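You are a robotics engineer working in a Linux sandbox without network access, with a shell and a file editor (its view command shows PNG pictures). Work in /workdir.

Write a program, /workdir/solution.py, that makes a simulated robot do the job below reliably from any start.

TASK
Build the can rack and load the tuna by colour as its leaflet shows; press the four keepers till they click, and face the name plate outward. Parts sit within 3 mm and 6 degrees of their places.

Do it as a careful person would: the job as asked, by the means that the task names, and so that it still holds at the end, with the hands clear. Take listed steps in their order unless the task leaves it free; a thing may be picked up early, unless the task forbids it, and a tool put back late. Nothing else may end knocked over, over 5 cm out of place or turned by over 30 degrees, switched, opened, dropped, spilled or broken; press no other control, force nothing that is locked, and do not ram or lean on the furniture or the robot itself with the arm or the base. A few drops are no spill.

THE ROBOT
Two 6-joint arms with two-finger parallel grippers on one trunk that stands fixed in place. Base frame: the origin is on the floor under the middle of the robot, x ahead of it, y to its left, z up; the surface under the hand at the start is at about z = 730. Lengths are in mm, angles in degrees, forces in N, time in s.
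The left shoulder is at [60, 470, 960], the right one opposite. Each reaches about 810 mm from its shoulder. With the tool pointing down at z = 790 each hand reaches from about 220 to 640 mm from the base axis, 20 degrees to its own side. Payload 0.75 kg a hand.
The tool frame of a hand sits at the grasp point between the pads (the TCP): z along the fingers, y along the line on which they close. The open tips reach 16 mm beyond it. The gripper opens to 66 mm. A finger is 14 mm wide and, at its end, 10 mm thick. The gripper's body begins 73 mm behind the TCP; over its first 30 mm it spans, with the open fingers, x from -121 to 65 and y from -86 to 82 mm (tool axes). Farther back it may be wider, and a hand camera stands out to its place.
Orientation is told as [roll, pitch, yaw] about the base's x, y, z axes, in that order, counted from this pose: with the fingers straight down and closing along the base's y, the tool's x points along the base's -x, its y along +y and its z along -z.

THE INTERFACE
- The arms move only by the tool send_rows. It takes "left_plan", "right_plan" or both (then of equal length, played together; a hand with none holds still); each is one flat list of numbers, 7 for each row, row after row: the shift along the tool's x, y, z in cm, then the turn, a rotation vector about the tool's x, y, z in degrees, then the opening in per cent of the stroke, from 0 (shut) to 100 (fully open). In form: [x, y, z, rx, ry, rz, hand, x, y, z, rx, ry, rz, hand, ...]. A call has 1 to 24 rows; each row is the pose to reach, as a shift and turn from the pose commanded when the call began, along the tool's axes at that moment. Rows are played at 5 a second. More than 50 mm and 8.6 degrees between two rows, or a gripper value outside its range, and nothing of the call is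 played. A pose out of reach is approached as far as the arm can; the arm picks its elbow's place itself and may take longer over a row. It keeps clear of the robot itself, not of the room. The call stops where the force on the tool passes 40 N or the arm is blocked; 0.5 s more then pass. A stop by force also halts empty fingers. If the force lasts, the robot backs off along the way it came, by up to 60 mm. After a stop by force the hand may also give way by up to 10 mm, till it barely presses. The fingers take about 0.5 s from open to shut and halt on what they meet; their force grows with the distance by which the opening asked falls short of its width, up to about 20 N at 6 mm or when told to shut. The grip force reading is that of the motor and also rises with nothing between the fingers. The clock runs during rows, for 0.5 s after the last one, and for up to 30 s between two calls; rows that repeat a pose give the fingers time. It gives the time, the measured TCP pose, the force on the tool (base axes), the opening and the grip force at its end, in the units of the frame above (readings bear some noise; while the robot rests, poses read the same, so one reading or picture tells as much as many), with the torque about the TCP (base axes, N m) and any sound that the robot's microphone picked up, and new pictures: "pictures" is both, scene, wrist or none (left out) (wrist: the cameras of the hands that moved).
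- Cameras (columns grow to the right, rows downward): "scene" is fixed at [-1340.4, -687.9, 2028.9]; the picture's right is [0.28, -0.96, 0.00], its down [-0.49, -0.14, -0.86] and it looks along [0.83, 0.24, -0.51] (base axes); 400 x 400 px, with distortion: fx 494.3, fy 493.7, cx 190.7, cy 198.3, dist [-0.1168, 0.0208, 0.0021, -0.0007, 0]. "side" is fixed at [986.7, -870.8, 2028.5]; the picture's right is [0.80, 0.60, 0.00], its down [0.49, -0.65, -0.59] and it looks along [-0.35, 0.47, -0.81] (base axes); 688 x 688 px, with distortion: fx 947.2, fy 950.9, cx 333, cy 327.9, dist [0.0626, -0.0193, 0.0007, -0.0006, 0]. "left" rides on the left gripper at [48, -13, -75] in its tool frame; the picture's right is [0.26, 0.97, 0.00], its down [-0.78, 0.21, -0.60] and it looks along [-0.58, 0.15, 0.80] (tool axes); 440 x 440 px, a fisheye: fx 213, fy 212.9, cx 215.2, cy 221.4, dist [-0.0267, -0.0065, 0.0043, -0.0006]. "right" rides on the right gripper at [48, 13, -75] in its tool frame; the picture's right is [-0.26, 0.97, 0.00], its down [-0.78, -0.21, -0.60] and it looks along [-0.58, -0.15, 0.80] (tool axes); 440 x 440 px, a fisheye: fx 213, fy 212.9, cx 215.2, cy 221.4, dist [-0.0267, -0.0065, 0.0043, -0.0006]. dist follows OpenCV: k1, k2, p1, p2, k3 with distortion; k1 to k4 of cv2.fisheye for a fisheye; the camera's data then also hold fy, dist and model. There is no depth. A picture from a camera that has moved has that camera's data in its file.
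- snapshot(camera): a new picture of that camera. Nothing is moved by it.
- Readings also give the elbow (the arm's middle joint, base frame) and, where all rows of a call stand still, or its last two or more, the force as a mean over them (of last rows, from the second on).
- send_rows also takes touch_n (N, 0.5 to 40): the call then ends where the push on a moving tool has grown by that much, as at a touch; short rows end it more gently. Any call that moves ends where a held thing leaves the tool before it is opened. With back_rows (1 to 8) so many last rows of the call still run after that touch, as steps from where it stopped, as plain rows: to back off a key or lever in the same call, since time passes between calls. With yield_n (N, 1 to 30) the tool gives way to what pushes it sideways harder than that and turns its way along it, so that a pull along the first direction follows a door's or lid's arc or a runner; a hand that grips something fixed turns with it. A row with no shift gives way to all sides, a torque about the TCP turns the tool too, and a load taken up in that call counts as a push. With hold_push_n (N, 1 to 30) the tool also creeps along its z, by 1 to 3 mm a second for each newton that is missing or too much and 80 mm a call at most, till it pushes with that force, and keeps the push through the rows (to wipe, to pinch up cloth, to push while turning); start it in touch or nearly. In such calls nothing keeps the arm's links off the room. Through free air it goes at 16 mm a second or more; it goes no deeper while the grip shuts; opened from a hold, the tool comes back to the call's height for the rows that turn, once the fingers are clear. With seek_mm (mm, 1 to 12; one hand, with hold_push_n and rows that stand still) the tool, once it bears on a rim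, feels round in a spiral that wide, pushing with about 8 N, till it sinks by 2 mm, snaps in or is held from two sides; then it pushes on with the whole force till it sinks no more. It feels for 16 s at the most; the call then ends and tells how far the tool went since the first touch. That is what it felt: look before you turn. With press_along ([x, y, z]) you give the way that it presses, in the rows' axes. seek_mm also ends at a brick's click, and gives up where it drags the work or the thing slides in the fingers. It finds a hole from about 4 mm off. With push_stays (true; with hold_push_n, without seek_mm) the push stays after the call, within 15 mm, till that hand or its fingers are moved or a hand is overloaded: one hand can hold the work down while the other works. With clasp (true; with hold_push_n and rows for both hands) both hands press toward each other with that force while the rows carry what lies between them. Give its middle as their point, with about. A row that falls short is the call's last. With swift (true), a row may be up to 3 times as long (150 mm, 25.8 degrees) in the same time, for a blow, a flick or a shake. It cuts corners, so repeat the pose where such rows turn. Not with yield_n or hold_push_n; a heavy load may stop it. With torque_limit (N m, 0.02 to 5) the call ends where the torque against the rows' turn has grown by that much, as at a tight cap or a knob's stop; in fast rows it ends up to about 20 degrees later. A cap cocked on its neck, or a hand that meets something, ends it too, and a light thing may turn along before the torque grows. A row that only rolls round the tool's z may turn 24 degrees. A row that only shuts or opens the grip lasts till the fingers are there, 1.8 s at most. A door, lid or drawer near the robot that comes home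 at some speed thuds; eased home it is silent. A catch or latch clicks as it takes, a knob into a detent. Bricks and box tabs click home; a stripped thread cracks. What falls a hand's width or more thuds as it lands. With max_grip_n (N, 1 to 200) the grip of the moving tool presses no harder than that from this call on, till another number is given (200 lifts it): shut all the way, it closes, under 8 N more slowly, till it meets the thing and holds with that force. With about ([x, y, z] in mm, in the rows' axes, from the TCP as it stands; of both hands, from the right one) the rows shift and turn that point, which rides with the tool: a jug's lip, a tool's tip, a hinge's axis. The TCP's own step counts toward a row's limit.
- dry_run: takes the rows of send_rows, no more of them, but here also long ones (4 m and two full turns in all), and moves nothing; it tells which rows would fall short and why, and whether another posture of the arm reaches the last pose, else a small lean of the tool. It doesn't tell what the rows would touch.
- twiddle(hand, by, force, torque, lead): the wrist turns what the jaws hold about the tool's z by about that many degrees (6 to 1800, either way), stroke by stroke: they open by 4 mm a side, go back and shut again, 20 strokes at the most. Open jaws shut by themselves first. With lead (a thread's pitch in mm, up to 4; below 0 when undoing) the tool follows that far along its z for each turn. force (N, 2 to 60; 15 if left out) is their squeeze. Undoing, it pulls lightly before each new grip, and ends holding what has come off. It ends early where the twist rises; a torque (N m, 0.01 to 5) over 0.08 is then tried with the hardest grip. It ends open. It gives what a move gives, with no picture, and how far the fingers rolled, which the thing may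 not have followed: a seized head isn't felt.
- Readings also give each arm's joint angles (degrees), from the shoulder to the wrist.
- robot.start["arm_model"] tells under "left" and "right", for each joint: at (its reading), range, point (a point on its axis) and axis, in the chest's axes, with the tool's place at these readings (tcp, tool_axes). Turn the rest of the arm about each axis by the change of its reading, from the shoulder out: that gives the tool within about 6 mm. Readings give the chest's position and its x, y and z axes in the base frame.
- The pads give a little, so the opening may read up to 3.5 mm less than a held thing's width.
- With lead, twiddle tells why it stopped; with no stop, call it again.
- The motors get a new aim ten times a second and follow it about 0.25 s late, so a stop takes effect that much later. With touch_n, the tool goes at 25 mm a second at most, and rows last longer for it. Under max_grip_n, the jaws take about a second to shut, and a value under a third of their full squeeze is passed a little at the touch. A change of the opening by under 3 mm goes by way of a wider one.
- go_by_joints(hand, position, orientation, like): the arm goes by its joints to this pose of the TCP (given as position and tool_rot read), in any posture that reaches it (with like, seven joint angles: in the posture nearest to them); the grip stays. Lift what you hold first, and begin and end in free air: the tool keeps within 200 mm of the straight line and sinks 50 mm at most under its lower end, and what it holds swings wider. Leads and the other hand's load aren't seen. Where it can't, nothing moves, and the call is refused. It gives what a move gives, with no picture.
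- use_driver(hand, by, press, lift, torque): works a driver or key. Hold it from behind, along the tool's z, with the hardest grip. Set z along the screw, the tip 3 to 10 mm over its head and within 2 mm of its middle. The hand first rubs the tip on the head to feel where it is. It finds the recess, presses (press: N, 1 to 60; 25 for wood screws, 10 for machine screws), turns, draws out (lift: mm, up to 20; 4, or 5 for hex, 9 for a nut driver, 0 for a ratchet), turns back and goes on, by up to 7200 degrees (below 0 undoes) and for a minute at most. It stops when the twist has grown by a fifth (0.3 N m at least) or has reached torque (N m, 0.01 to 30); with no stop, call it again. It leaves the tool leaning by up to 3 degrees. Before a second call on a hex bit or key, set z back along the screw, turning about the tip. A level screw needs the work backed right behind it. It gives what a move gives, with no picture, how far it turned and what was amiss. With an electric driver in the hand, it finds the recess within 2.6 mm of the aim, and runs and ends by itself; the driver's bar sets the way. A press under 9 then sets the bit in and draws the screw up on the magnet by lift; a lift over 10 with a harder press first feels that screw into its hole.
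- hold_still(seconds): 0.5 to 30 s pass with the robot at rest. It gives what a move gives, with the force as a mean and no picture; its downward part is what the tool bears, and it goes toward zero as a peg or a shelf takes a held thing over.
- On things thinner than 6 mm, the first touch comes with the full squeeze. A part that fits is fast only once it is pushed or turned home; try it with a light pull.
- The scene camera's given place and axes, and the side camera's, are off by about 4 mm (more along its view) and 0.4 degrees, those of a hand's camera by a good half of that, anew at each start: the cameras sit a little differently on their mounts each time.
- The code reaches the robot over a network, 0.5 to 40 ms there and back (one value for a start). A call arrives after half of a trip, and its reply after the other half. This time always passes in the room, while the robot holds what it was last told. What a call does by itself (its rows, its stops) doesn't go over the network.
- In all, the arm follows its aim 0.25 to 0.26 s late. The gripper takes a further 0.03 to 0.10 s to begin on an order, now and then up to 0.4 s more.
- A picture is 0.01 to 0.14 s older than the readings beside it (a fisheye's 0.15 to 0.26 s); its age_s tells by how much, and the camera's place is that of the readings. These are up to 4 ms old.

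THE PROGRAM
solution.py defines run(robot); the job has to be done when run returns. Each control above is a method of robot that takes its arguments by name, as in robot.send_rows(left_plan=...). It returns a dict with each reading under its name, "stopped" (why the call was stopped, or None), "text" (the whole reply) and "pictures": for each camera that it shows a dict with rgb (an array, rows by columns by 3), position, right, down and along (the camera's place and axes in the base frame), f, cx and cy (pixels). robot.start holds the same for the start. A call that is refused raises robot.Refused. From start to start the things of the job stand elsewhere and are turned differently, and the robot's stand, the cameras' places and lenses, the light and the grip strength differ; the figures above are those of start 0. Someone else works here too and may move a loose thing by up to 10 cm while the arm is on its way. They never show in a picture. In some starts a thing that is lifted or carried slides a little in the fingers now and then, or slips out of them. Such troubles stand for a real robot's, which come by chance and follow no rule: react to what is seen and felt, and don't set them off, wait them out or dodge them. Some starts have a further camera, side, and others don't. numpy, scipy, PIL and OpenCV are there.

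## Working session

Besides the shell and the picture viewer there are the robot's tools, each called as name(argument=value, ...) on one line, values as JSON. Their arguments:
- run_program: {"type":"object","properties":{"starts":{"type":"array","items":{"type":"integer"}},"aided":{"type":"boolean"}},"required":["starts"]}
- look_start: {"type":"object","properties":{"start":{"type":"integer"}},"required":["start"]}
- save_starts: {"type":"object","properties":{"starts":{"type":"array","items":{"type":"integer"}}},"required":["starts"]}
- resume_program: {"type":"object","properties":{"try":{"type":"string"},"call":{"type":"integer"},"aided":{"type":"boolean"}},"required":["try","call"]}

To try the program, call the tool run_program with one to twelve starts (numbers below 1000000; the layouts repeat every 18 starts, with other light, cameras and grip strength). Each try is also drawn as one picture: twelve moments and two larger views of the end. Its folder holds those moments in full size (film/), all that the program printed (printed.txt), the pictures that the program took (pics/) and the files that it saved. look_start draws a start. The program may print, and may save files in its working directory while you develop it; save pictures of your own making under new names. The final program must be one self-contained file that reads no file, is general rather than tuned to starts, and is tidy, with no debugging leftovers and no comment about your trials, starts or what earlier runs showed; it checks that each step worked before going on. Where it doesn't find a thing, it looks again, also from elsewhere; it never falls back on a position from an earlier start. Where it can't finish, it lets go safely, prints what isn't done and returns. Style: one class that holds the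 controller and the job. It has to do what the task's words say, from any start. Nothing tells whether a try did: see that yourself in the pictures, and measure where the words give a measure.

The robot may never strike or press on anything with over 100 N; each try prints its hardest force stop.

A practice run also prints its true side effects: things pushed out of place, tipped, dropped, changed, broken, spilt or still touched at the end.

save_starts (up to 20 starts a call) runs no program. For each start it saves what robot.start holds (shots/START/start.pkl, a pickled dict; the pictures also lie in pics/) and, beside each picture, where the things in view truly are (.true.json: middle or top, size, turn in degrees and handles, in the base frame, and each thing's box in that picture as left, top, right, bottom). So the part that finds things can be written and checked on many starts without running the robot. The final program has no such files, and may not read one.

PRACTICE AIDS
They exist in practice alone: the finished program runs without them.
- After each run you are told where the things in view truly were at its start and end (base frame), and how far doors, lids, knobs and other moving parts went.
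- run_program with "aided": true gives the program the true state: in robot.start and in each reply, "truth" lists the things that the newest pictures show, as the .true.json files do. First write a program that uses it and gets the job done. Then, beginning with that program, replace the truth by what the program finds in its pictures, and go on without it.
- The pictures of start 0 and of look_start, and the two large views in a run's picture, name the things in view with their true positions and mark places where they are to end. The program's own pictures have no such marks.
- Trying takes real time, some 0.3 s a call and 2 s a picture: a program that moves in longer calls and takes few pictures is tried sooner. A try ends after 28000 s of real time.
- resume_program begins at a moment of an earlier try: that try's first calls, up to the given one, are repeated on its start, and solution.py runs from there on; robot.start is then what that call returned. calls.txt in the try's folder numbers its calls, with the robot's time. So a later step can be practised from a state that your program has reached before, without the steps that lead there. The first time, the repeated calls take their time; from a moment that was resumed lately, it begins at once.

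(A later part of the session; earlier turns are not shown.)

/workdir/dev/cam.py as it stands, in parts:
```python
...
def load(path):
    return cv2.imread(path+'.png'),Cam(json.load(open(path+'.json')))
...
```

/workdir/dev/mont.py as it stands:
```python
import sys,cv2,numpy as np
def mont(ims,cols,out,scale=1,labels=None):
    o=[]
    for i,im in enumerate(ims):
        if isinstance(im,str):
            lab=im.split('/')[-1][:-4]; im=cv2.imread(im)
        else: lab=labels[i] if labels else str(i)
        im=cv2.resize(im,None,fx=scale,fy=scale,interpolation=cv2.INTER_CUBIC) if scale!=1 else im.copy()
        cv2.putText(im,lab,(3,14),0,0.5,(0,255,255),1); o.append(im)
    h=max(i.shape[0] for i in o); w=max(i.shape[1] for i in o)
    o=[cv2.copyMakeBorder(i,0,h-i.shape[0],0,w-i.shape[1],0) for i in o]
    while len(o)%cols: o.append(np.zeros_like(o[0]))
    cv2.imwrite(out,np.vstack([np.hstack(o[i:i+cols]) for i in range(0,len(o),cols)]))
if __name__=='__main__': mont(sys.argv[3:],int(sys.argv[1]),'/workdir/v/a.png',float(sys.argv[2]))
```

```bash
cd /workdir && cat src/d_arm.py src/e_hand.py src/f_parts.py
```

```text
# ---------------------------------------------------------------- the arms

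def tool_pose(reply, name):
    axes = Rotation.from_euler('xyz', reply[name + '_tool_rot'], degrees=True).as_matrix() @ DOWN
    return pose(reply[name + '_position'], axes)


def new_arm(start, name):
    model = start['arm_model'][name]
    shoulder, elbow, wrist, tcp = np.array([*(model['point'][k] for k in (1, 3, 5)), model['tcp']])
    lengths = np.linalg.norm([elbow - shoulder, wrist - elbow, tcp - wrist], axis=1)
    return Record(name=name, shoulder=shoulder + start['chest position'], lengths=lengths)


def chain(arm, q):
    """The tool's pose, the joints' origins and their axes.

    The angles are heading, upper arm from the vertical, elbow bend, forearm roll, wrist pitch and tool roll.
    """
    axes, place, origins, directions = np.eye(3), arm.shoulder, [], []
    for angle, about, length in zip(q, (Z, Y, Y, Z, Y, Z), (0, *arm.lengths[:2], 0, 0, arm.lengths[2])):
        origins.append(place)
        directions.append(axes @ about)
        axes = axes @ turn(about * angle)
        place = place + length * axes[:, 2]
    return pose(place, axes), np.array(origins), np.array(directions)


def jacobian(arm, q):
    """The step of the tool per degree of each joint."""
    tool, origins, directions = chain(arm, q)
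    return np.vstack([np.radians(np.cross(directions, tool[:3, 3] - origins)).T, directions.T])


def angles(arm, tool):
    """The joint angles for a tool pose; a pose out of reach gives a straight elbow."""
    upper, fore, hand = arm.lengths
    x, y, z = tool[:3, 3] - hand * tool[:3, 2] - arm.shoulder
    bend = math.acos(min(1.0, max(-1.0, (x * x + y * y + z * z - upper ** 2 - fore ** 2) / (2 * upper * fore))))
    lean = math.atan2(math.hypot(x, y), z) - math.atan2(fore * math.sin(bend), upper + fore * math.cos(bend))
    heading, lean, bend = np.degrees([math.atan2(y, x), lean, bend])
    w = (turn(Z * heading) @ turn(Y * (lean + bend))).T @ tool[:3, :3]
    wrist = math.atan2(w[1, 2], w[0, 2]), math.acos(min(1.0, max(-1.0, w[2, 2]))), math.atan2(w[2, 1], -w[2, 0])
    return np.array([heading, lean, bend, *np.degrees(wrist)])


# ---------------------------------------------------------------- the hands (tool frame)

OPEN = 66.0
FINGER = (  # convex pieces, as x, depth behind the pad's face, z
    [(x, t, 14.5) for x in (-1.1, 8.5) for t in (0, 2.3)]
    + [(-17, 4, -30), (-17, 21, -30), (18, 4, -30), (18, 21, -30), (-27, 6, -57), (-27, 25, -57), (24, 6, -57), (24, 26, -57)],
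    [(x, t, z) for t in (5.5, 27) for x, z in ((19, -38), (29, -51), (31, -57), (29, -63), (24, -76), (-22, -76), (-27, -57))])


def finger(points, width, side):
    return (np.asarray(points, float) + (-0.3, width / 2, 1.2)) * (1, side, 1)


def stated_mount(reply, name):
    picture = reply['pictures'][name]
    axes = Rotation.from_matrix(np.array([picture[k] for k in ('right', 'down', 'along')]).T).as_matrix()
    return inv(tool_pose(reply, name)) @ pose(picture['position'], axes)


def finger_outline(width, far):
    """The dark edges that the fingers show to their own camera, from which finger `far` is the farther."""
    shape = new_shape('dark')
    for side in (-1, 1):
        lines = [((-1.9, 0.2, 12.6), (-23.7, 6.2, -48), (1, 1, 0)), ((0.8, 0, 14.5), (6.6, 0, 14.5), (0, 1, -1)),
                 ((9, 3.2, 12.3), (15.8, 17, -21.1), (-1, -1, 0))]
        if side == far:
            lines += [((13, 7.1, -57.4), (19, 7.1, -57.4), (0, 0, -1)), ((8.3, 4.7, -33), (10.4, 5.8, -44), (1, 0, 0))]
        for a, b, bright in lines:
            add_line(shape, finger(a, width, side), finger(b, width, side), X - Z, X - Z, np.multiply(bright, (1, side, 1)))
    return add_block(shape, (0, 0, -200), (1, 1, -199))


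def hide_fingers(view, mount, width):
    """Take the hand's own fingers and rail out of the view's free pixels."""
    mask = np.zeros(view.free.shape, np.uint8)
    for piece, side in itertools.product(FINGER, (-1, 1)):
        corners = apply(inv(mount), finger(piece, width, side))
        shares = np.linspace(0, 1, 7)[:, None, None, None]
        pixels = project(view, corners[:, None] * shares + corners * (1 - shares)).reshape(-1, 2)
        cv2.fillConvexPoly(mask, cv2.convexHull(pixels.round().astype(np.int32)), 1)
    mask[int(view.centre[1] + 0.65 * view.focal[1]):] = 1
    view.free &= cv2.dilate(mask, np.ones((7, 7), np.uint8)) == 0


@functools.cache
def hand_shape(width):
    shape = new_shape('dark')
    for side in (-1, 1):
        add_solid(shape, finger(FINGER[0][:4] + FINGER[0][8:], width, side))
    for low, high in (((-27, -80, -105), (31, 80, -60)), ((-120, -26, -148), (24, 26, -97)), ((-38, -38, -235), (38, 38, -100))):
        add_block(shape, low, high)
    return shape


@functools.cache
def hand_balls(width):
    """Balls that fill the fingers at this opening, followed by those of the gripper's body."""
    balls = []
    for side, z in itertools.product((-1, 1), (13.3, 10, 6, 1, -5, -12, -20, -29, -39, -50, -62)):
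        inner, outer = 0.098 * (14.5 - z), min(2.3 + 0.414 * (14.5 - z), 27)
        back, front = -1.1 - 0.36 * min(14.5 - z, 72), 8.5 + 0.21 * (14.5 - z) + 6 * (z < -45)
        r = (outer - inner) / 2
        for x in np.linspace(back + 0.8 * r, front - 0.8 * r, 3):
            balls.append([*finger((x, inner + r, z), width, side), r])
    balls += [[x, y, -88, 21] for x in (-10, 14) for y in np.linspace(-66, 66, 7)]
    balls += [[54, y, -85, 16] for y in (-13, 13)] + [[-50, 0, -125, 20]]
    balls += [[x, y, z, 23] for x, z in ((-78, -120), (-94, -113), (-103, -130), (-82, -132)) for y in (-10, 10)]
    return np.array(balls + [[-5, 0, z, 40] for z in (-135, -170, -205)])


# ---------------------------------------------------------------- the parts of the kit

MAT = 12.0
GROOVE, SLOT = 8.0, 8.0  # depths
LOW, HIGH = 42.0, 87.0  # a side's steps
PAD = np.array([3.5, 0.0, 7.0])  # the middle of the grip in the tool frame


def new_kind(name, shape, rests, **facts):
    """A sort of part. `rests` are its ways to lie, as a turn and the height of its origin."""
    kind = Record(name=name, shape=shape, rests=[pose(Z * height, turn(by)) for by, height in rests], count=1, blob=21,
                  grasps=[], symmetries=[np.eye(4)], weight=0.15, centre=np.zeros(3), lift=25.0, stand=None)
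    vars(kind).update(facts)
    rim = np.unique(np.vstack([shape.corners, shape.edges[::5, 0]]).round(), axis=0)
    kind.balls = np.column_stack([rim, np.zeros(len(rim))])[distinct(rim, 9, 90)]
    return kind


def add_grasps(kind, points, closing, approach, leans, width):
    """Grips on the points, leaning about the closing axis, as far as the hand fits round the part."""
    for point, lean, flip in itertools.product(points, leans, (1, -1)):
        along = turn(closing * lean) @ approach
        axes = np.array([np.cross(flip * closing, along), flip * closing, along]).T
        tool = pose(point - axes @ PAD, axes)
        if room(moved(tool, hand_balls(width + 3)), [(kind.shape, np.eye(4))]) > 0:
            kind.grasps.append(Record(tool=tool, width=width))


def rolls():
    return [pose(axes=turn(Y * roll), yaw=0) @ pose(yaw=yaw) for roll in range(0, 360, 15) for yaw in (0, 180)]


def plinth_kind():
    """Origin in the middle of its top; x points away from the name slot."""
    shape = add_block(new_shape('red'), (-94, -128, -20), (94, 128, 0))
    add_outline(shape, -94, 94, -128, 128, 1)
    add_outline(shape, -87.3, -82.2, -60.5, 60.5, -1)
    for y in (-112, 112):
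        add_outline(shape, -74.35, 82.35, y - 7.5, y + 7.5, -1)
    return new_kind('plinth', shape, [(0 * Z, 20)], blob=241)


def mat_kind():
    shape = add_block(new_shape('green'), (-168, -408, -MAT), (168, 408, 0))
    add_outline(shape, -168, 168, -408, 408, 1, 8)
    return new_kind('mat', shape, [])


def side_kind():
    """Origin in the middle of its foot; x points to the high step."""
    shape, profile = new_shape('white'), [(-78, 0)]
    for hole, top in ((-39, LOW), (39, HIGH)):
        add_block(shape, (hole - 39, -6, 0), (hole + 39, 6, top - 12))
        for a, b in ((-39, -29.5), (-18.5, 18.5), (29.5, 39)):
            add_block(shape, (hole + a, -6, top - 12), (hole + b, 6, top))
        add_circle(shape, np.array([hole, 0, top]), Z, 2.8, 12, 'hole')
        notch = ((-6.65, 0), (-5.5, 3), (-5.5, 12), (5.5, 12), (5.5, 3), (6.65, 0))
        profile += [(hole - 39, top), *((hole + n + x, top - z) for n in (-24, 24) for x, z in notch), (hole + 39, top)]
    points = np.array([(x, 0, z) for x, z in profile + [(78, 0)]], float)
    normals = unit(np.cross(np.roll(points, -1, 0) - points, Y))
    for a, b, before, normal in zip(points, np.roll(points, -1, 0), np.roll(normals, 1, 0), normals):
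        for face in (-Y, Y):
            add_line(shape, a + 6 * face, b + 6 * face, normal, face)
        if np.cross(before, normal)[1] > 0.7:
            add_line(shape, a - 6 * Y, a + 6 * Y, before, normal)
    kind = new_kind('side', shape, [(0 * Z, 3), (X * 90, 6), (X * -90, 6)], count=2, blob=61, weight=0.8,
                    centre=np.array([13.6, 0, 36]), stand=add_block(new_shape(''), (-52, -20, -4), (52, 20, 13)))
    add_grasps(kind, [(x, 0, z) for x, z in ((-39, 30), (-12, 27), (14, 42), (14, 60), (39, 70), (62, 58))],
               Y, -Z, range(-75, 76, 15), 12)
    return kind


def rod_kind():
    shape = new_shape('dark')
    add_drum(shape, -120, 120, 5)
    for y in range(-100, 101, 50):
        add_drum(shape, y - 3.5, y + 3.5, 8.7)
        add_tube(shape, y - 3.5, y + 3.5, 8.7, 4)
        for end in (-Y, Y):
            add_circle(shape, y * Y + 3.5 * end, end, 8.7, 24, 'rim')
    kind = new_kind('rod', shape, [(0 * Z, 14)], count=4, weight=0.6, lift=28.0, symmetries=rolls(),
                    stand=add_block(new_shape(''), (-25, -110, -17), (25, 110, -12)))
    add_grasps(kind, [25 * Y, 75 * Y], X, -Z, range(-60, 61, 15), 10)
    return kind


def keeper_kind():
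    """Origin under the middle of its bar, where it bears on the side."""
    shape = new_shape('dark')
    add_box(shape, (-34, -6, 0), (34, 6, 11))
    add_box(shape, (-11, 6.2, -12), (11, 9.2, 11))
    add_box(shape, (-11, -9.2, -12), (11, -6.2, 11))
    kind = new_kind('keeper', shape, [(0 * Z, 12), (X * 90, 9.2), (X * 180, 11)], count=4, blob=41, lift=28.0,
                    symmetries=[np.eye(4), pose(yaw=180)])
    add_grasps(kind, [3 * Z], Y, -Z, range(0, 76, 15), 18.4)
    add_grasps(kind, [(25, 0, 5.5)], Y, -Z, range(-15, 196, 15), 12)
    add_grasps(kind, [(25, 0, 5.5)], Z, -X, range(-90, 91, 15), 11)
    return kind


def plate_kind():
    """Origin in the middle of its foot; the name faces along -x."""
    shape = new_shape('white')
    add_box(shape, (-1.5, -60, 0), (1.5, 60, 36))
    kind = new_kind('plate', shape, [(0 * Z, 3), (Y * 90, 1.5), (Y * -90, 1.5)], blob=45, centre=18 * Z,
                    stand=add_block(new_shape(''), (-14, -35, -4), (14, 35, 10)))
    add_grasps(kind, [(0, y, 26) for y in (-48, -25, 0, 25, 48)], X, -Z, range(-75, 76, 15), 3)
    return kind


def can_kind():
    shape = new_shape('colour')
    add_drum(shape, -16.5, 16.5, 32.5)
    add_tube(shape, -11.5, 11.5, 31.8, 8)
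    for end in (-Y, Y):
        add_circle(shape, 11.5 * end, end, 31.8, 64, 'band')
    kind = new_kind('can', shape, [(0 * Z, 35), (X * 90, 16.5)], count=8, blob=35, weight=1.0, lift=45.0,
                    symmetries=rolls(), stand=add_block(new_shape(''), (-36, -31, -37), (36, 31, -22)))
    add_grasps(kind, [11 * Z, 17 * Z], Y, -Z, [0], 33)
    return kind
```

```bash
cd /workdir && cat dev/tools.py dev/e7.py dev/s1.py
```

```text
import json,glob,pickle,time,os,sys
for _f in sorted(glob.glob('/workdir/src/[a-y]_*.py')): exec(compile(open(_f).read(),_f,'exec'))
np.set_printoptions(linewidth=220,suppress=True,precision=2)
sys.path.insert(0,'/workdir/dev')
from mont import mont
def loadpic(path):
    d=json.load(open(path+'.json')); d['rgb']=cv2.imread(path+'.png')[...,::-1]; return d
def readpose(p): return pose(p['position'],Rotation.from_matrix(np.array([p[k] for k in ('right','down','along')]).T).as_matrix())
def draw(v,items,scale=2,crop=None,others=(),gamma=.8,mask=True):
    im=cv2.resize((255*(v.rgb[...,::-1]/255)**gamma).astype(np.uint8),None,fx=scale,fy=scale,interpolation=cv2.INTER_CUBIC)
    if mask:
        c,_=cv2.findContours(cv2.resize(v.free.astype(np.uint8),None,fx=scale,fy=scale),cv2.RETR_LIST,cv2.CHAIN_APPROX_NONE); cv2.drawContours(im,c,-1,(255,128,0),1)
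    for k,(shape,at) in enumerate(items):
        rows=visible(v,shape,at,others)
        if not len(rows): continue
        for p,s in zip(project(v,apply(at,rows[:,0])),rows[:,2].any(axis=1)):
            cv2.circle(im,tuple((((p+.5)*scale-.5)*16).round().astype(int)),14,[(0,0,255),(255,0,255),(0,255,0),(0,128,255)][k%4] if s else (255,255,0),-1,cv2.LINE_AA,4)
    if crop: im=im[int(crop[0]*scale):int(crop[1]*scale),int(crop[2]*scale):int(crop[3]*scale)]
    return im
def mount(side):
    k=-1 if side=='left' else 1
    al=unit([-.5792,-.1543*k,.8004]); ri=unit([-.2575*k,.9663,0]); 
    return pose((48,13*k,-75),Rotation.from_matrix(np.array([ri,np.cross(al,ri),al]).T).as_matrix())
def calib(v,m,side,width=66):
    at=inv(m); S=spread(np.eye(4),(1.8,1.8,3.2),.2,at[:3,3]); f=fit_shape(v,finger_outline(width,1 if side=='left' else -1),at,S@S.T); return f

import pickle
def run(robot):
    arms={n:new_arm(robot.start,n) for n in ('left','right')}; log=[]
    c=np.array([t for t in robot.start['truth'] if t['name']=='bamboo plinth'][0]['centre'])
    for n,k in (('right',-1),('left',1)):
        a=arms[n]; a.cmd=pose((420,k*330,1000),DOWN); r=robot.go_by_joints(hand=n,position=[420,k*330,1000],orientation=[0,0,0]); a.q=angles(a,a.cmd); a.grip=100
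    def move(goal,hold=1,pic=False,tag='',step=35):
        n=1
        for s,q in goal.items():
            a=arms[s]; T=[chain(a,a.q+(q-a.q)*u)[0] for u in np.linspace(0,1,11)]
            g=np.array([gap(x,y) for x,y in zip(T[1:],T)]); n=max(n,int(np.ceil(10*max(np.linalg.norm(g[:,:3],axis=1).max()/step,np.linalg.norm(g[:,3:],axis=1).max()/7))))
        us=list(np.arange(1,n+1)/n)+[1]*hold; q0={s:arms[s].q for s in goal}
        for i in range(0,len(us),24):
            plan={}
            for s,q in goal.items():
                a=arms[s]; rows=[]
                for u in us[i:i+24]:
                    T=chain(a,q0[s]+(q-q0[s])*u)[0]; d=inv(a.cmd)@T; rows+=[*d[:3,3]/10,*turn_vector(d),a.grip]
                plan[s+'_plan']=[float(x) for x in rows]; a.cmd=T
            r=robot.send_rows(**plan,**({'pictures':'wrist'} if pic and i+24>=len(us) else {}))
            if r['stopped']: print(tag,r['stopped'])
        for s,q in goal.items(): arms[s].q=q
        log.append((tag,{s:a.q for s,a in arms.items()},r))
    rng=np.random.default_rng(int(c[0]+c[1]*7))
    def sample(s,k):
        a=arms[s]
        while True:
            p=np.array([rng.uniform(330,c[0]+50),k*rng.uniform(130,330),rng.uniform(900,960)])
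            h=np.degrees(np.arctan2(*(p-a.shoulder)[1::-1]))+rng.uniform(-50,50)
            R=turn(Z*h)@turn(-Y*rng.uniform(0,45))@DOWN@turn(Z*rng.uniform(-70,70)); q=angles(a,pose(p,R))
            if 12<q[2]<90 and q[4]>25 and k*(p-120*R[:,0]-90*R[:,2])[1]>70: return q
    for i in range(16):
        move({'left':sample('left',1),'right':sample('right',-1)},pic=True,tag='big')
        for j in range(3):
            g={s:a.q+rng.normal(size=6)*[1,1,1.5,2,2,2]-[0,.5,0,0,0,0] for s,a in arms.items()}
            for q in g.values(): q[2]=max(q[2],9)
            move(g,hold=j%2,tag='small',step=8)
    L,R=arms['left'],arms['right']
    move({'left':angles(L,pose((420,330,1000),DOWN)),'right':angles(R,pose((420,-330,1000),DOWN))})
    face=lambda k,lean,roll,p: pose(p,turn(X*-k*lean)@DOWN@turn(Z*roll))
    R.grip=50
    for lr,rr,lean,y in ((90,0,0,-90),(90,90,0,-110),(90,-90,10,-130),(90,45,40,-60),(90,-90,80,-40)):
        move({'left':angles(L,face(1,60,lr,(420,90,980))),'right':angles(R,face(-1,lean,rr,(420,y,960)))},pic=True,tag='see')
    pickle.dump((robot.start,log),open('log.pkl','wb'))
exec(open('/workdir/dev/tools.py').read())
t=time.time(); KS=[f() for f in (plinth_kind,side_kind,rod_kind,keeper_kind,plate_kind,can_kind)]; print(time.time()-t,[(k.name,len(k.grasps),len(k.balls),len(k.shape.edges)) for k in KS])
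D=pickle.load(open('dev/hid2.pkl','rb')); ims=[]
for st,s,idx in ((1,'left',0),(7,'left',2),(10,'left',5),(1,'right',1),(7,'right',3),(10,'right',4)):
    start,log=pickle.load(open(f'runs/007_start{st}/log.pkl','rb')); c=[t for t in start['truth'] if t['name']=='bamboo plinth'][0]['centre']
    d=[d for d in D if d[:2]==(st,s)][idx]; r=[l[2] for l in log if np.allclose(tool_pose(l[2],s),d[4])][0]
    m=inv(calib(new_view(start['pictures'][s]),stated_mount(start,s),s).at); v=new_view(r['pictures'][s]); hide_fingers(v,m,66); cam=shifted(d[5],-1.2*d[5][:3,2])@m
    def floor(p):
        x,y=np.abs(p[:,0]-c[0]+42),np.abs(p[:,1]-c[1]+3); return np.where((x<168)&(y<408),742,np.where((x<250)&(y<520),730,np.nan))
    items=[]
    for k in KS:
        t=time.time(); cands=sweep(v,k,cam,floor,k.count+3); t1=time.time()-t; res=[]
        for w in cands:
            at=inv(cam)@w; S=spread(inv(cam)@pose(w[:3,3]),(4,4,3),(1,1,200/k.shape.radius),at[:3,3]); f=fit_shape(v,k.shape,at,S@S.T); res.append('%.2f/%d(%d,%d)'%(f.share,f.seen,*((cam@f.at)[:3,3]-c)[:2]))
            if f.share>.45: items.append((k.shape,f.at))
        print(st,s,k.name,'%.1f %.1f'%(t1,time.time()-t-t1),*res)
    ims.append(draw(v,items,1.5,(0,300,0,440)))
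mont(ims,2,'v/a.png')
```

View /workdir/start0/pics/000_side.png

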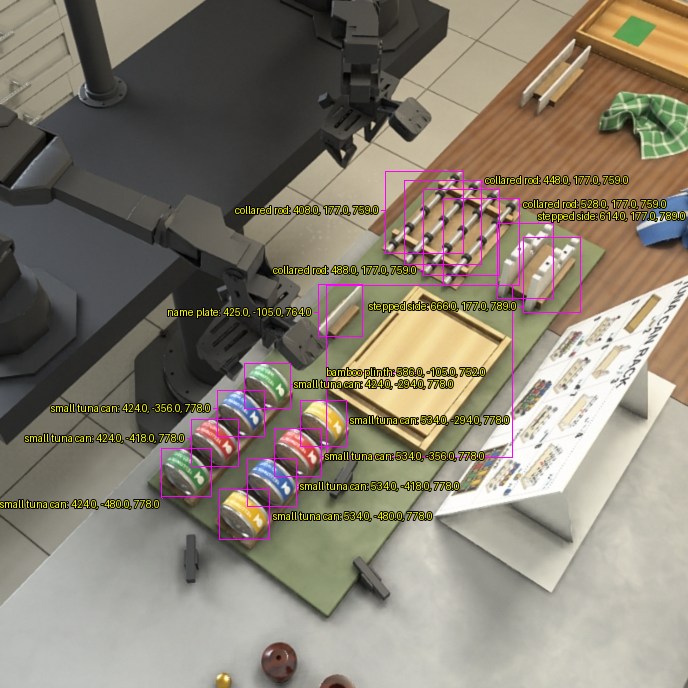

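```bash
cd /workdir && ls runs runs/005_start1 runs/005_start1/pics v; cat dev/mont.py; python -c "
import json;print(json.dumps(json.load(open('shots/0/pics/000_side.true.json')))[:3000])"
```

```text
runs:
002_start5
003_start5
004_start5
005_start1
005_start9
006_start1
006_start10
006_start15
007_start0
007_start1
007_start10
007_start7
008_start5

runs/005_start1:
calls.txt
film
film.png
pics
printed.txt
solution.py

runs/005_start1/pics:
000_left.json
000_left.png
000_right.json
000_right.png
000_scene.json
000_scene.png
000_side.json
000_side.png
007_right.json
007_right.png
009_right.json
009_right.png
013_right.json
013_right.png
016_right.json
016_right.png
020_right.json
020_right.png
026_right.json
026_right.png
028_right.json
028_right.png
032_right.json
032_right.png
035_right.json
035_right.png
039_right.json
039_right.png
047_left.json
047_left.png
052_left.json
052_left.png
056_left.json
056_left.png
060_left.json
060_left.png
063_left.json
063_left.png
068_left.json
068_left.png
072_left.json
072_left.png
077_left.json
077_left.png
082_left.json
082_left.png
086_left.json
086_left.png
091_left.json
091_left.png
095_left.json
095_left.png
099_left.json
099_left.png
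103_left.json
103_left.png
107_left.json
107_left.png
110_left.json
110_left.png
117_right.json
117_right.png
122_right.json
122_right.png
126_right.json
126_right.png
131_right.json
131_right.png

v:
a.png
b.png
m0.png
m1.png
m2.png
import sys,cv2,numpy as np
def mont(ims,cols,out,scale=1,labels=None):
    o=[]
    for i,im in enumerate(ims):
        if isinstance(im,str):
            lab=im.split('/')[-1][:-4]; im=cv2.imread(im)
        else: lab=labels[i] if labels else str(i)
        im=cv2.resize(im,None,fx=scale,fy=scale,interpolation=cv2.INTER_CUBIC) if scale!=1 else im.copy()
        cv2.putText(im,lab,(3,14),0,0.5,(0,255,255),1); o.append(im)
    h=max(i.shape[0] for i in o); w=max(i.shape[1] for i in o)
    o=[cv2.copyMakeBorder(i,0,h-i.shape[0],0,w-i.shape[1],0) for i in o]
    while len(o)%cols: o.append(np.zeros_like(o[0]))
    cv2.imwrite(out,np.vstack([np.hstack(o[i:i+cols]) for i in range(0,len(o),cols)]))
if __name__=='__main__': mont(sys.argv[3:],int(sys.argv[1]),'/workdir/v/a.png',float(sys.argv[2]))
{"time_s": 0.0, "things": [{"name": "bamboo plinth", "centre": [586.0, -105.0, 752.0], "size": [256.0, 188.0, 20.0], "yaw": -90.0, "tilt": 0, "foot_top_z": [742.0, 762.0], "box": [326, 285, 512, 457]}, {"name": "stepped side", "centre": [614.0, 177.0, 789.0], "size": [12.0, 156.0, 87.0], "yaw": 180.0, "tilt": 0, "foot_top_z": [746.0, 833.0], "box": [497, 223, 553, 298]}, {"name": "stepped side", "centre": [666.0, 177.0, 789.0], "size": [12.0, 156.0, 87.0], "yaw": 180.0, "tilt": 0, "foot_top_z": [746.0, 833.0], "box": [523, 237, 580, 312]}, {"name": "collared rod", "centre": [408.0, 177.0, 759.0], "size": [240.0, 18.0, 18.0], "yaw": -90.0, "tilt": 0, "foot_top_z": [750.0, 768.0], "box": [385, 171, 463, 253]}, {"name": "collared rod", "centre": [448.0, 177.0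, 759.0], "size": [240.0, 18.0, 18.0], "yaw": -90.0, "tilt": 0, "foot_top_z": [750.0, 768.0], "box": [404, 180, 481, 264]}, {"name": "collared rod", "centre": [488.0, 177.0, 759.0], "size": [240.0, 18.0, 18.0], "yaw": -90.0, "tilt": 0, "foot_top_z": [750.0, 768.0], "box": [423, 189, 499, 275]}, {"name": "collared rod", "centre": [528.0, 177.0, 759.0], "size": [240.0, 18.0, 18.0], "yaw": -90.0, "tilt": 0, "foot_top_z": [750.0, 768.0], "box": [443, 198, 519, 285]}, {"name": "small tuna can", "centre": [424.0, -418.0, 778.0], "size": [65.0, 65.0, 33.0], "yaw": 180.0, "tilt": 90, "foot_top_z": [744.0, 813.0], "box": [191, 419, 238, 466]}, {"name": "small tuna can", "centre": [534.0, -356.0, 778.0], "size": [65.0, 65.0, 33.0], "yaw": 180.0, "tilt": 90, "foot_top_z": [744.0, 813.0], "box": [274, 428, 321, 476]}, {"name": "small tuna can", "centre": [424.0, -294.0, 778.0], "size": [65.0, 65.0, 33.0], "yaw": 180.0, "tilt": 90, "foot_top_z": [744.0, 813.0], "box": [244, 363, 290, 408]}, {"name": "small tuna can", "centre": [424.0, -480.0, 778.0], "size": [65.0, 65.0, 33.0], "yaw": 180.0, "tilt": 90, "foot_top_z": [744.0, 813.0], "box": [161, 448, 211, 496]}, {"name": "small tuna can", "centre": [534.0, -418.0, 778.0], "size": [65.0, 65.0, 33.0], "yaw": 180.0, "tilt": 90, "foot_top_z": [744.0, 813.0], "box": [247, 458, 296, 506]}, {"name": "small tuna can", "centre": [424.0, -356.0, 778.0], "size": [65.0, 65.0, 33.0], "yaw": 180.0, "tilt": 90, "foot_top_z": [744.0, 813.0], "box": [217, 390, 264, 436]}, {"name": "small tuna can", "centre": [534.0, -294.0, 778.0], "size": [65.0, 65.0, 33.0], "yaw": 180.0, "tilt": 90, "foot_top_z": [744.0, 813.0], "box": [300, 400, 346, 446]}, {"name": "small tuna can", "centre": [534.0, -480.0, 778.0], "size": [65.0, 65.0, 33.0], "yaw": 180.0, "tilt":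 90, "foot_top_z": [744.0, 813.0], "box": [219, 489, 269, 539]}, {"name": "name plate", "centre": [425.0, -105.0, 764.0], "size": [120.0, 3.0, 36.0], "yaw": -90.0, "tilt": 0, "foot_top_z": [746.0, 782.0], "box": [318, 284, 362, 336]}]}
```

```bash
cd /workdir && python dev/mont.py 4 1 runs/005_start1/pics/{009,013,020,028,035,039}_right.png runs/005_start1/pics/{047,056,063,072,082,091,099,107}_left.png runs/005_start1/pics/{122,131}_right.png
```

```text
(no output)
```

View /workdir/v/a.png

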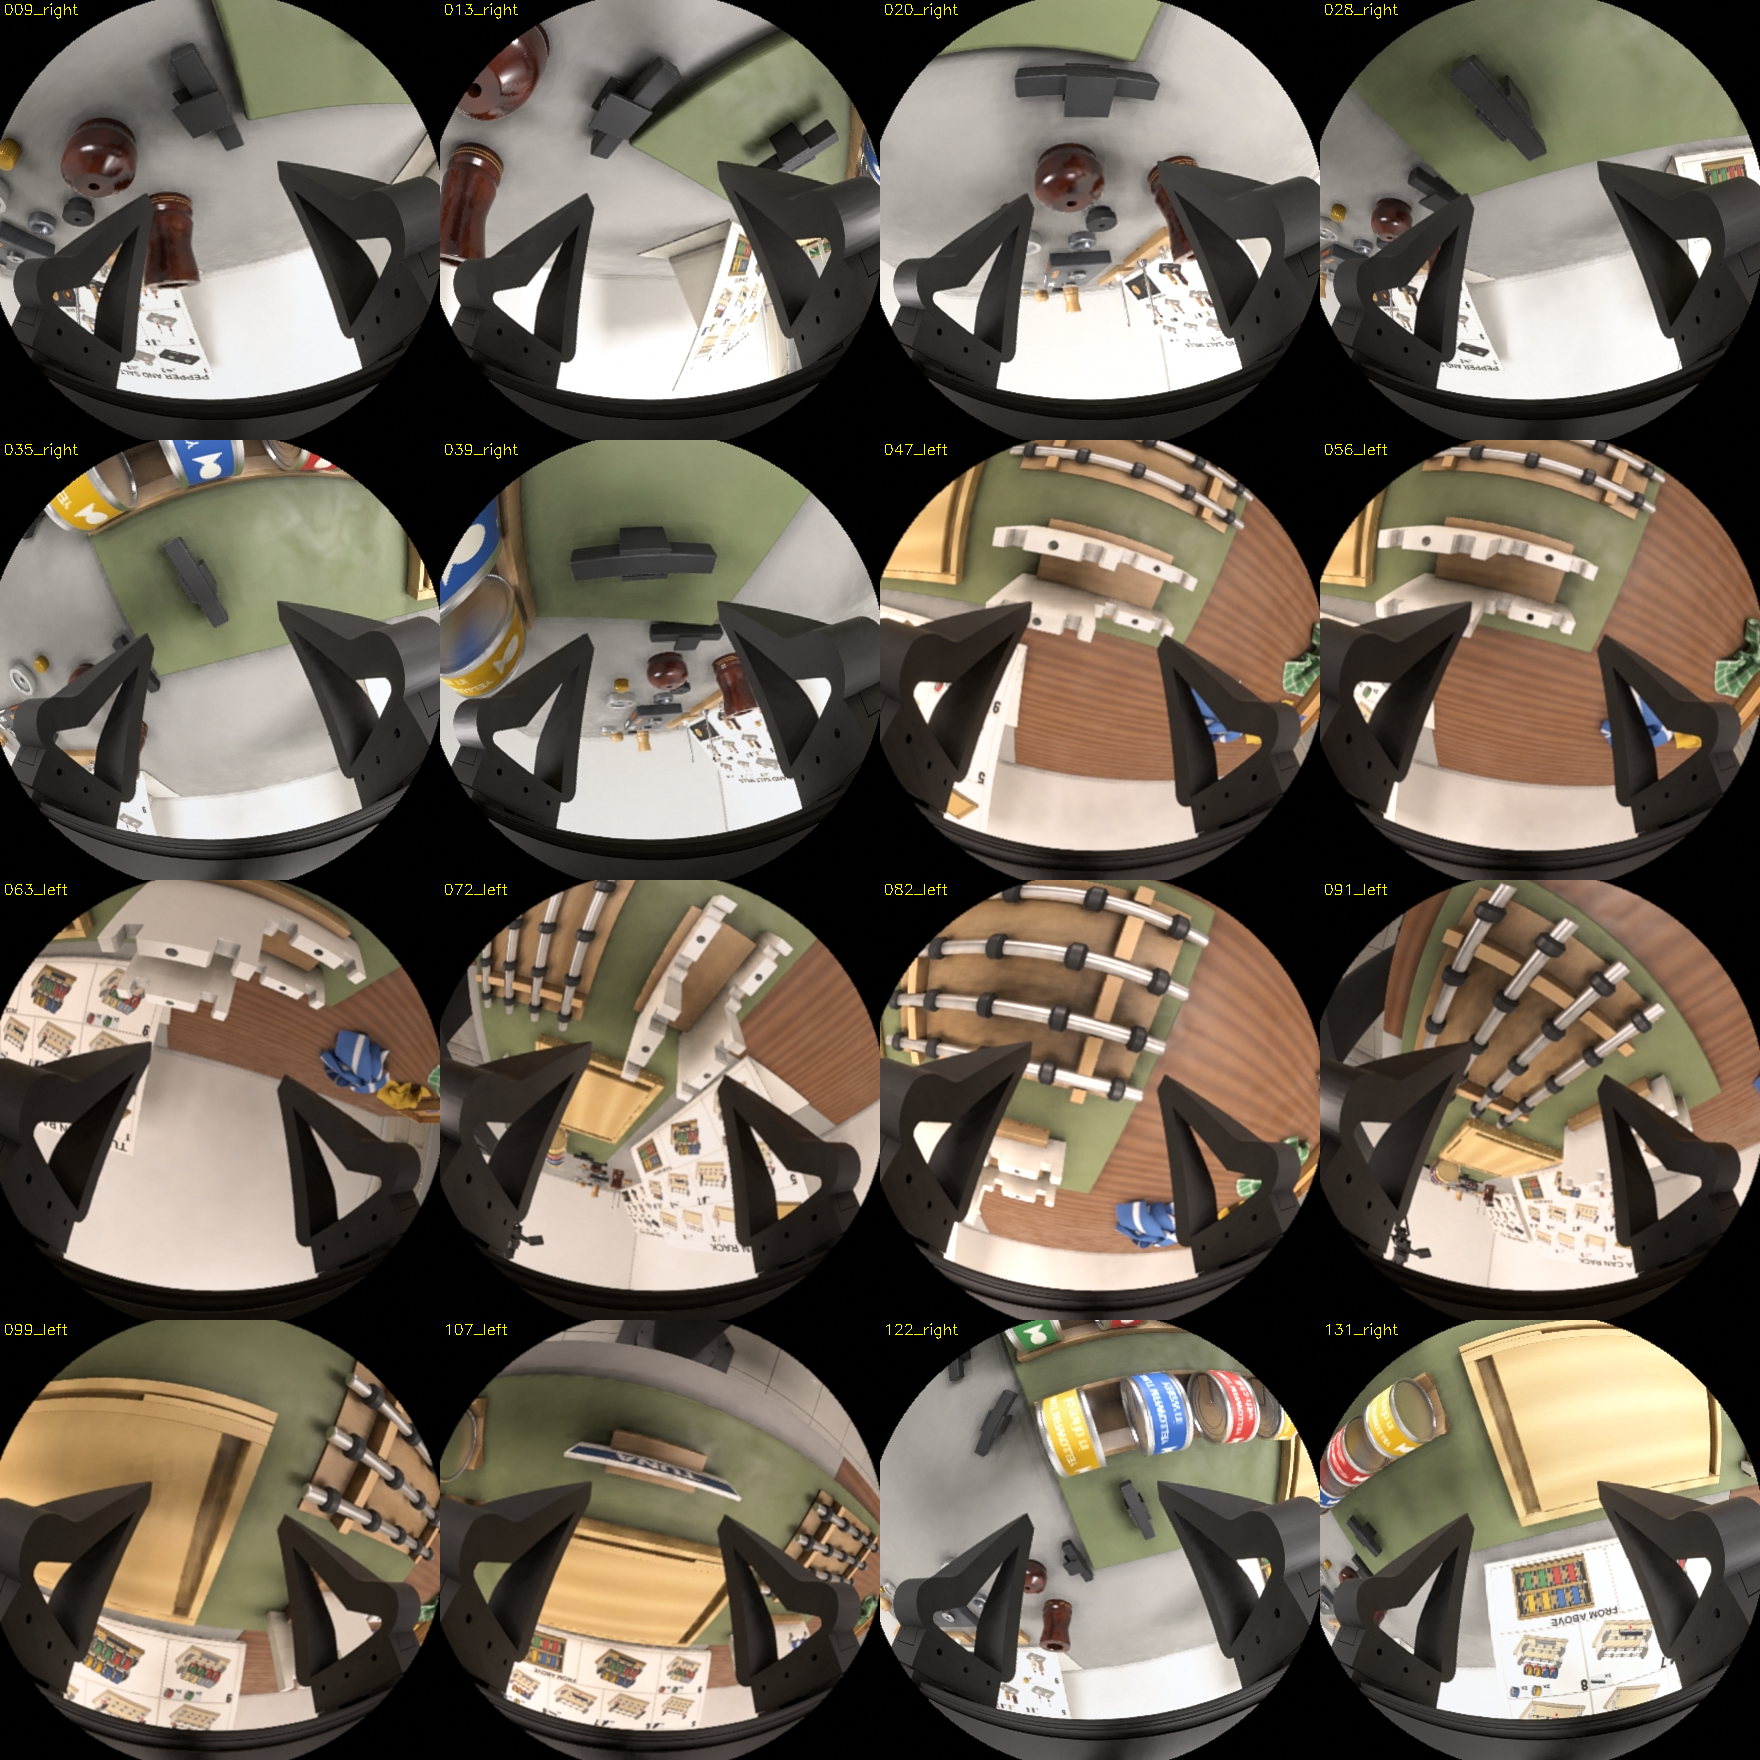

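```bash
cd /workdir && cat dev/lag.py dev/lag3.py dev/e8.py; cat runs/008_start5/printed.txt | head -60; python -c "
import pickle
s,l=pickle.load(open('runs/007_start1/log.pkl','rb'))
r=l[0][2]
print({k:v for k,v in r.items() if k!='pictures' and k!='truth'})
print({k:v for k,v in r['pictures']['left'].items() if k!='rgb'})
"
```

```text
for f in ['src/a_geom.py','src/d_arm.py']: exec(open('/workdir/'+f).read())
import pickle
np.set_printoptions(linewidth=200,suppress=True,precision=3)
def levers(a,q):
    T,o,d=chain(a,q); pts=np.array([o[2],o[4],T[:3,3],o[4]-100*T[:3,0]])
    L=np.einsum('jki,i->jk',np.cross(d[:,None],pts[None]-o[:,None]),-Z)/1000
    return L
for st in (1,7,10):
    start,log=pickle.load(open(f'runs/007_start{st}/log.pkl','rb'))
    for s in ('left','right'):
        a=new_arm(start,s); C=np.array([l[1][s] for l in log]); Q=np.array([angles(a,tool_pose(l[2],s)) for l in log]); L=np.array([levers(a,q) for q in Q])
        print(st,s)
        dq=np.diff(Q,axis=0); way=np.sign(dq); lag=(Q-C)[1:]; big=np.array([l[0]!='small' for l in log])[1:]
        for j in range(6):
            m=np.abs(dq[:,j])>.5
            f={0:[],1:[L[1:,1,0],L[1:,1,1],L[1:,1,2]],2:[L[1:,2,1],L[1:,2,2]],3:[L[1:,3,2]],4:[L[1:,4,2]],5:[]}[j]
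            g={0:None,1:L[1:,1,1],2:L[1:,2,1],3:np.abs(L[1:,3,2]),4:np.abs(L[1:,4,2]),5:None}[j]
            A=np.array([np.ones(len(lag)),*f,-way[:,j],*([] if g is None else [-way[:,j]*g]),-way[:,j]*big]).T
            x=np.linalg.lstsq(A[m],lag[m,j],rcond=None)[0]; print('  ',j,m.sum(),x,'rms %.3f'%(A[m]@x-lag[m,j]).std())
for f in ['src/a_geom.py','src/d_arm.py']: exec(open('/workdir/'+f).read())
import pickle
np.set_printoptions(linewidth=200,suppress=True,precision=3)
def levers(a,q):
    T,o,d=chain(a,q); pts=np.array([o[2],o[4],T[:3,3],o[4]-100*T[:3,0]])
    return np.einsum('jki,i->jk',np.cross(d[:,None],pts[None]-o[:,None]),-Z)/1000
D=[]
for k,(st,s) in enumerate(itertools.product((1,7,10),('left','right'))):
    start,log=pickle.load(open(f'runs/007_start{st}/log.pkl','rb'))
    a=new_arm(start,s); prev=None
    for l in log:
        r=l[2]; q=angles(a,tool_pose(r,s)); J=jacobian(a,q); tau=np.degrees(J[:3].T)@r[s+'_wrist_force']/1000+J[3:].T@r[s+'_ft_torque']
        if prev is not None: D.append((k,q-l[1][s],tau,levers(a,q),q-prev))
        prev=q
K,lag,tau,L,dq=map(np.array,zip(*D))
for j in range(6):
    cols={0:[],1:[0,1,2],2:[1,2],3:[2,3],4:[2,3],5:[3]}[j]
    m=np.abs(dq[:,j])>.6
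    A=np.c_[L[:,j][:,cols],-np.sign(dq[:,j])]; x=np.linalg.lstsq(A[m],lag[m,j],rcond=None)[0]; print(j,'lag',x,'rms %.2f'%(A@x-lag[:,j])[m].std(), 'range',(A[:,:-1]@x[:-1]).min(),(A[:,:-1]@x[:-1]).max())
    sag=A[:,:-1]@x[:-1]
    A2=np.c_[A[:,-1],A[:,-1]*np.abs(sag)]; print('   width',np.linalg.lstsq(A2[m],(lag[:,j]-sag)[m],rcond=None)[0],'tau',np.linalg.lstsq(A2[m],tau[m,j],rcond=None)[0],'per arm',np.array([(tau[:,j]*A[:,-1])[m&(K==k)].mean() for k in range(6)]),np.array([((lag[:,j]-sag)*A[:,-1])[m&(K==k)].mean() for k in range(6)]))
    print('   kp Nm/deg %.3f'%((tau[:,j]*A[:,-1])[m].mean()/x[-1]),'tau scatter %.3f'%(tau[:,j]*A[:,-1])[m].std(),'corr %.2f'%np.corrcoef((tau[:,j]*A[:,-1])[m],((lag[:,j]-sag)*A[:,-1])[m])[0,1])

import pickle
def run(robot):
    arms={n:new_arm(robot.start,n) for n in ('left','right')}; log=[]
    for n,k in (('right',-1),('left',1)):
        a=arms[n]; a.cmd=pose((420,k*330,1000),DOWN); r=robot.go_by_joints(hand=n,position=[420,k*330,1000],orientation=[0,0,0]); a.q=angles(a,a.cmd); a.grip=100
    def move(goal,hold=1,pic=False,tag='',step=35):
        n=1
        for s,q in goal.items():
            a=arms[s]; T=[chain(a,a.q+(q-a.q)*u)[0] for u in np.linspace(0,1,11)]
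            g=np.array([gap(x,y) for x,y in zip(T[1:],T)]); n=max(n,int(np.ceil(10*max(np.linalg.norm(g[:,:3],axis=1).max()/step,np.linalg.norm(g[:,3:],axis=1).max()/7))))
        us=list(np.arange(1,n+1)/n)+[1]*hold; q0={s:arms[s].q for s in goal}
        for i in range(0,len(us),24):
            plan={}
            for s,q in goal.items():
                a=arms[s]; rows=[]
                for u in us[i:i+24]:
                    T=chain(a,q0[s]+(q-q0[s])*u)[0]; d=inv(a.cmd)@T; rows+=[*d[:3,3]/10,*turn_vector(d),a.grip]
                plan[s+'_plan']=[float(x) for x in rows]; a.cmd=T
            r=robot.send_rows(**plan,**({'pictures':'wrist'} if pic and i+24>=len(us) else {}))
            if r['stopped']: print(tag,r['stopped'])
        for s,q in goal.items(): arms[s].q=q
        log.append((tag,{s:a.q for s,a in arms.items()},r))
    L,R=arms['left'],arms['right']
    q0={'left':angles(L,pose((520,100,900),turn(-Y*30)@DOWN)),'right':angles(R,pose((480,-200,900),DOWN))}
    move(q0,tag='big')
    for i in range(4): move(q0,hold=0,tag='hold')
    for j,st in ((0,.07),(4,.1),(1,.15),(2,.15)):
        for d in [1]*9+[-1]*14: move({s:a.q+np.eye(6)[j]*st*d for s,a in arms.items()},hold=0,tag='j%d'%j)
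    for i in range(10): move({s:angles(a,shifted(a.cmd,-Z*1.5)) for s,a in arms.items()},hold=0,tag='z')
    for i in range(4):
        move({s:angles(a,shifted(a.cmd,Z*30)) for s,a in arms.items()},hold=0,tag='up')
        move({s:angles(a,shifted(a.cmd,-Z*30)) for s,a in arms.items()},hold=1,tag='dn',step=3 if i<2 else 10)
    pickle.dump((robot.start,log),open('log.pkl','wb'))
{'stopped': None, 'text': "time: 6.3\nleft_position: [411.5, 168.6, 949.6]\nleft_tool_rot: [3.5, -23.5, -21.7]\nleft_wrist_force: [0.8, -0.8, 2.9]\nleft_ft_torque: [0.08, 0.12, -0.01]\nleft_width: 66.0\nleft_grip_force: 0.1\nleft_joint angles: [46.0, 10.9, 0.0, 100.8, -16.8, 49.4, 33.9]\nleft_elbow: [140.2, 387.9, 1243.1]\nright_position: [519.4, -223.9, 905.8]\nright_tool_rot: [-25.8, -19.1, 98.9]\nright_wrist_force: [-0.8, -0.2, 1.6]\nright_ft_torque: [-0.01, 0.08, 0.01]\nright_width: 66.0\nright_grip_force: 0.1\nright_joint angles: [24.5, 20.0, 0.0, 99.1, 18.2, 31.9, -83.0]\nright_elbow: [204.3, -402.6, 1221.1]\nleft joints allow a turn about the tool's z of: [210.0, -140.0]\nright joints allow a turn about the tool's z of: [260.0, -90.0]\nchest position: [0.1, -0.1, 959.8]\nchest axes: [[1.0, 0.0, 0.0], [0.0, 1.0, 0.0], [0.0, 0.0, 1.0]]\nhead pan, tilt: [-5.2, 60.9]", 'time': 6.3, 'left_position': [411.5, 168.6, 949.6], 'left_tool_rot': [3.5, -23.5, -21.7], 'left_wrist_force': [0.8, -0.8, 2.9], 'left_ft_torque': [0.08, 0.12, -0.01], 'left_width': 66.0, 'left_grip_force': 0.1, 'left_joint angles': [46.0, 10.9, 0.0, 100.8, -16.8, 49.4, 33.9], 'left_elbow': [140.2, 387.9, 1243.1], 'right_position': [519.4, -223.9, 905.8], 'right_tool_rot': [-25.8, -19.1, 98.9], 'right_wrist_force': [-0.8, -0.2, 1.6], 'right_ft_torque': [-0.01, 0.08, 0.01], 'right_width': 66.0, 'right_grip_force': 0.1, 'right_joint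 angles': [24.5, 20.0, 0.0, 99.1, 18.2, 31.9, -83.0], 'right_elbow': [204.3, -402.6, 1221.1], "left joints allow a turn about the tool's z of": [210.0, -140.0], "right joints allow a turn about the tool's z of": [260.0, -90.0], 'chest position': [0.1, -0.1, 959.8], 'chest axes': [[1.0, 0.0, 0.0], [0.0, 1.0, 0.0], [0.0, 0.0, 1.0]], 'head pan, tilt': [-5.2, 60.9]}
{'position': array([337.2, 179.2, 999.3]), 'right': array([ 0.1155,  0.9921, -0.0483]), 'down': array([ 0.4976, -0.0158,  0.8672]), 'along': array([ 0.8597, -0.1241, -0.4956]), 'f': 213.0, 'cx': 215.2, 'cy': 221.4, 'fy': 212.9, 'dist': array([-0.0267, -0.0065,  0.0043, -0.0006]), 'model': 'fisheye', 'age_s': 0.189}
```

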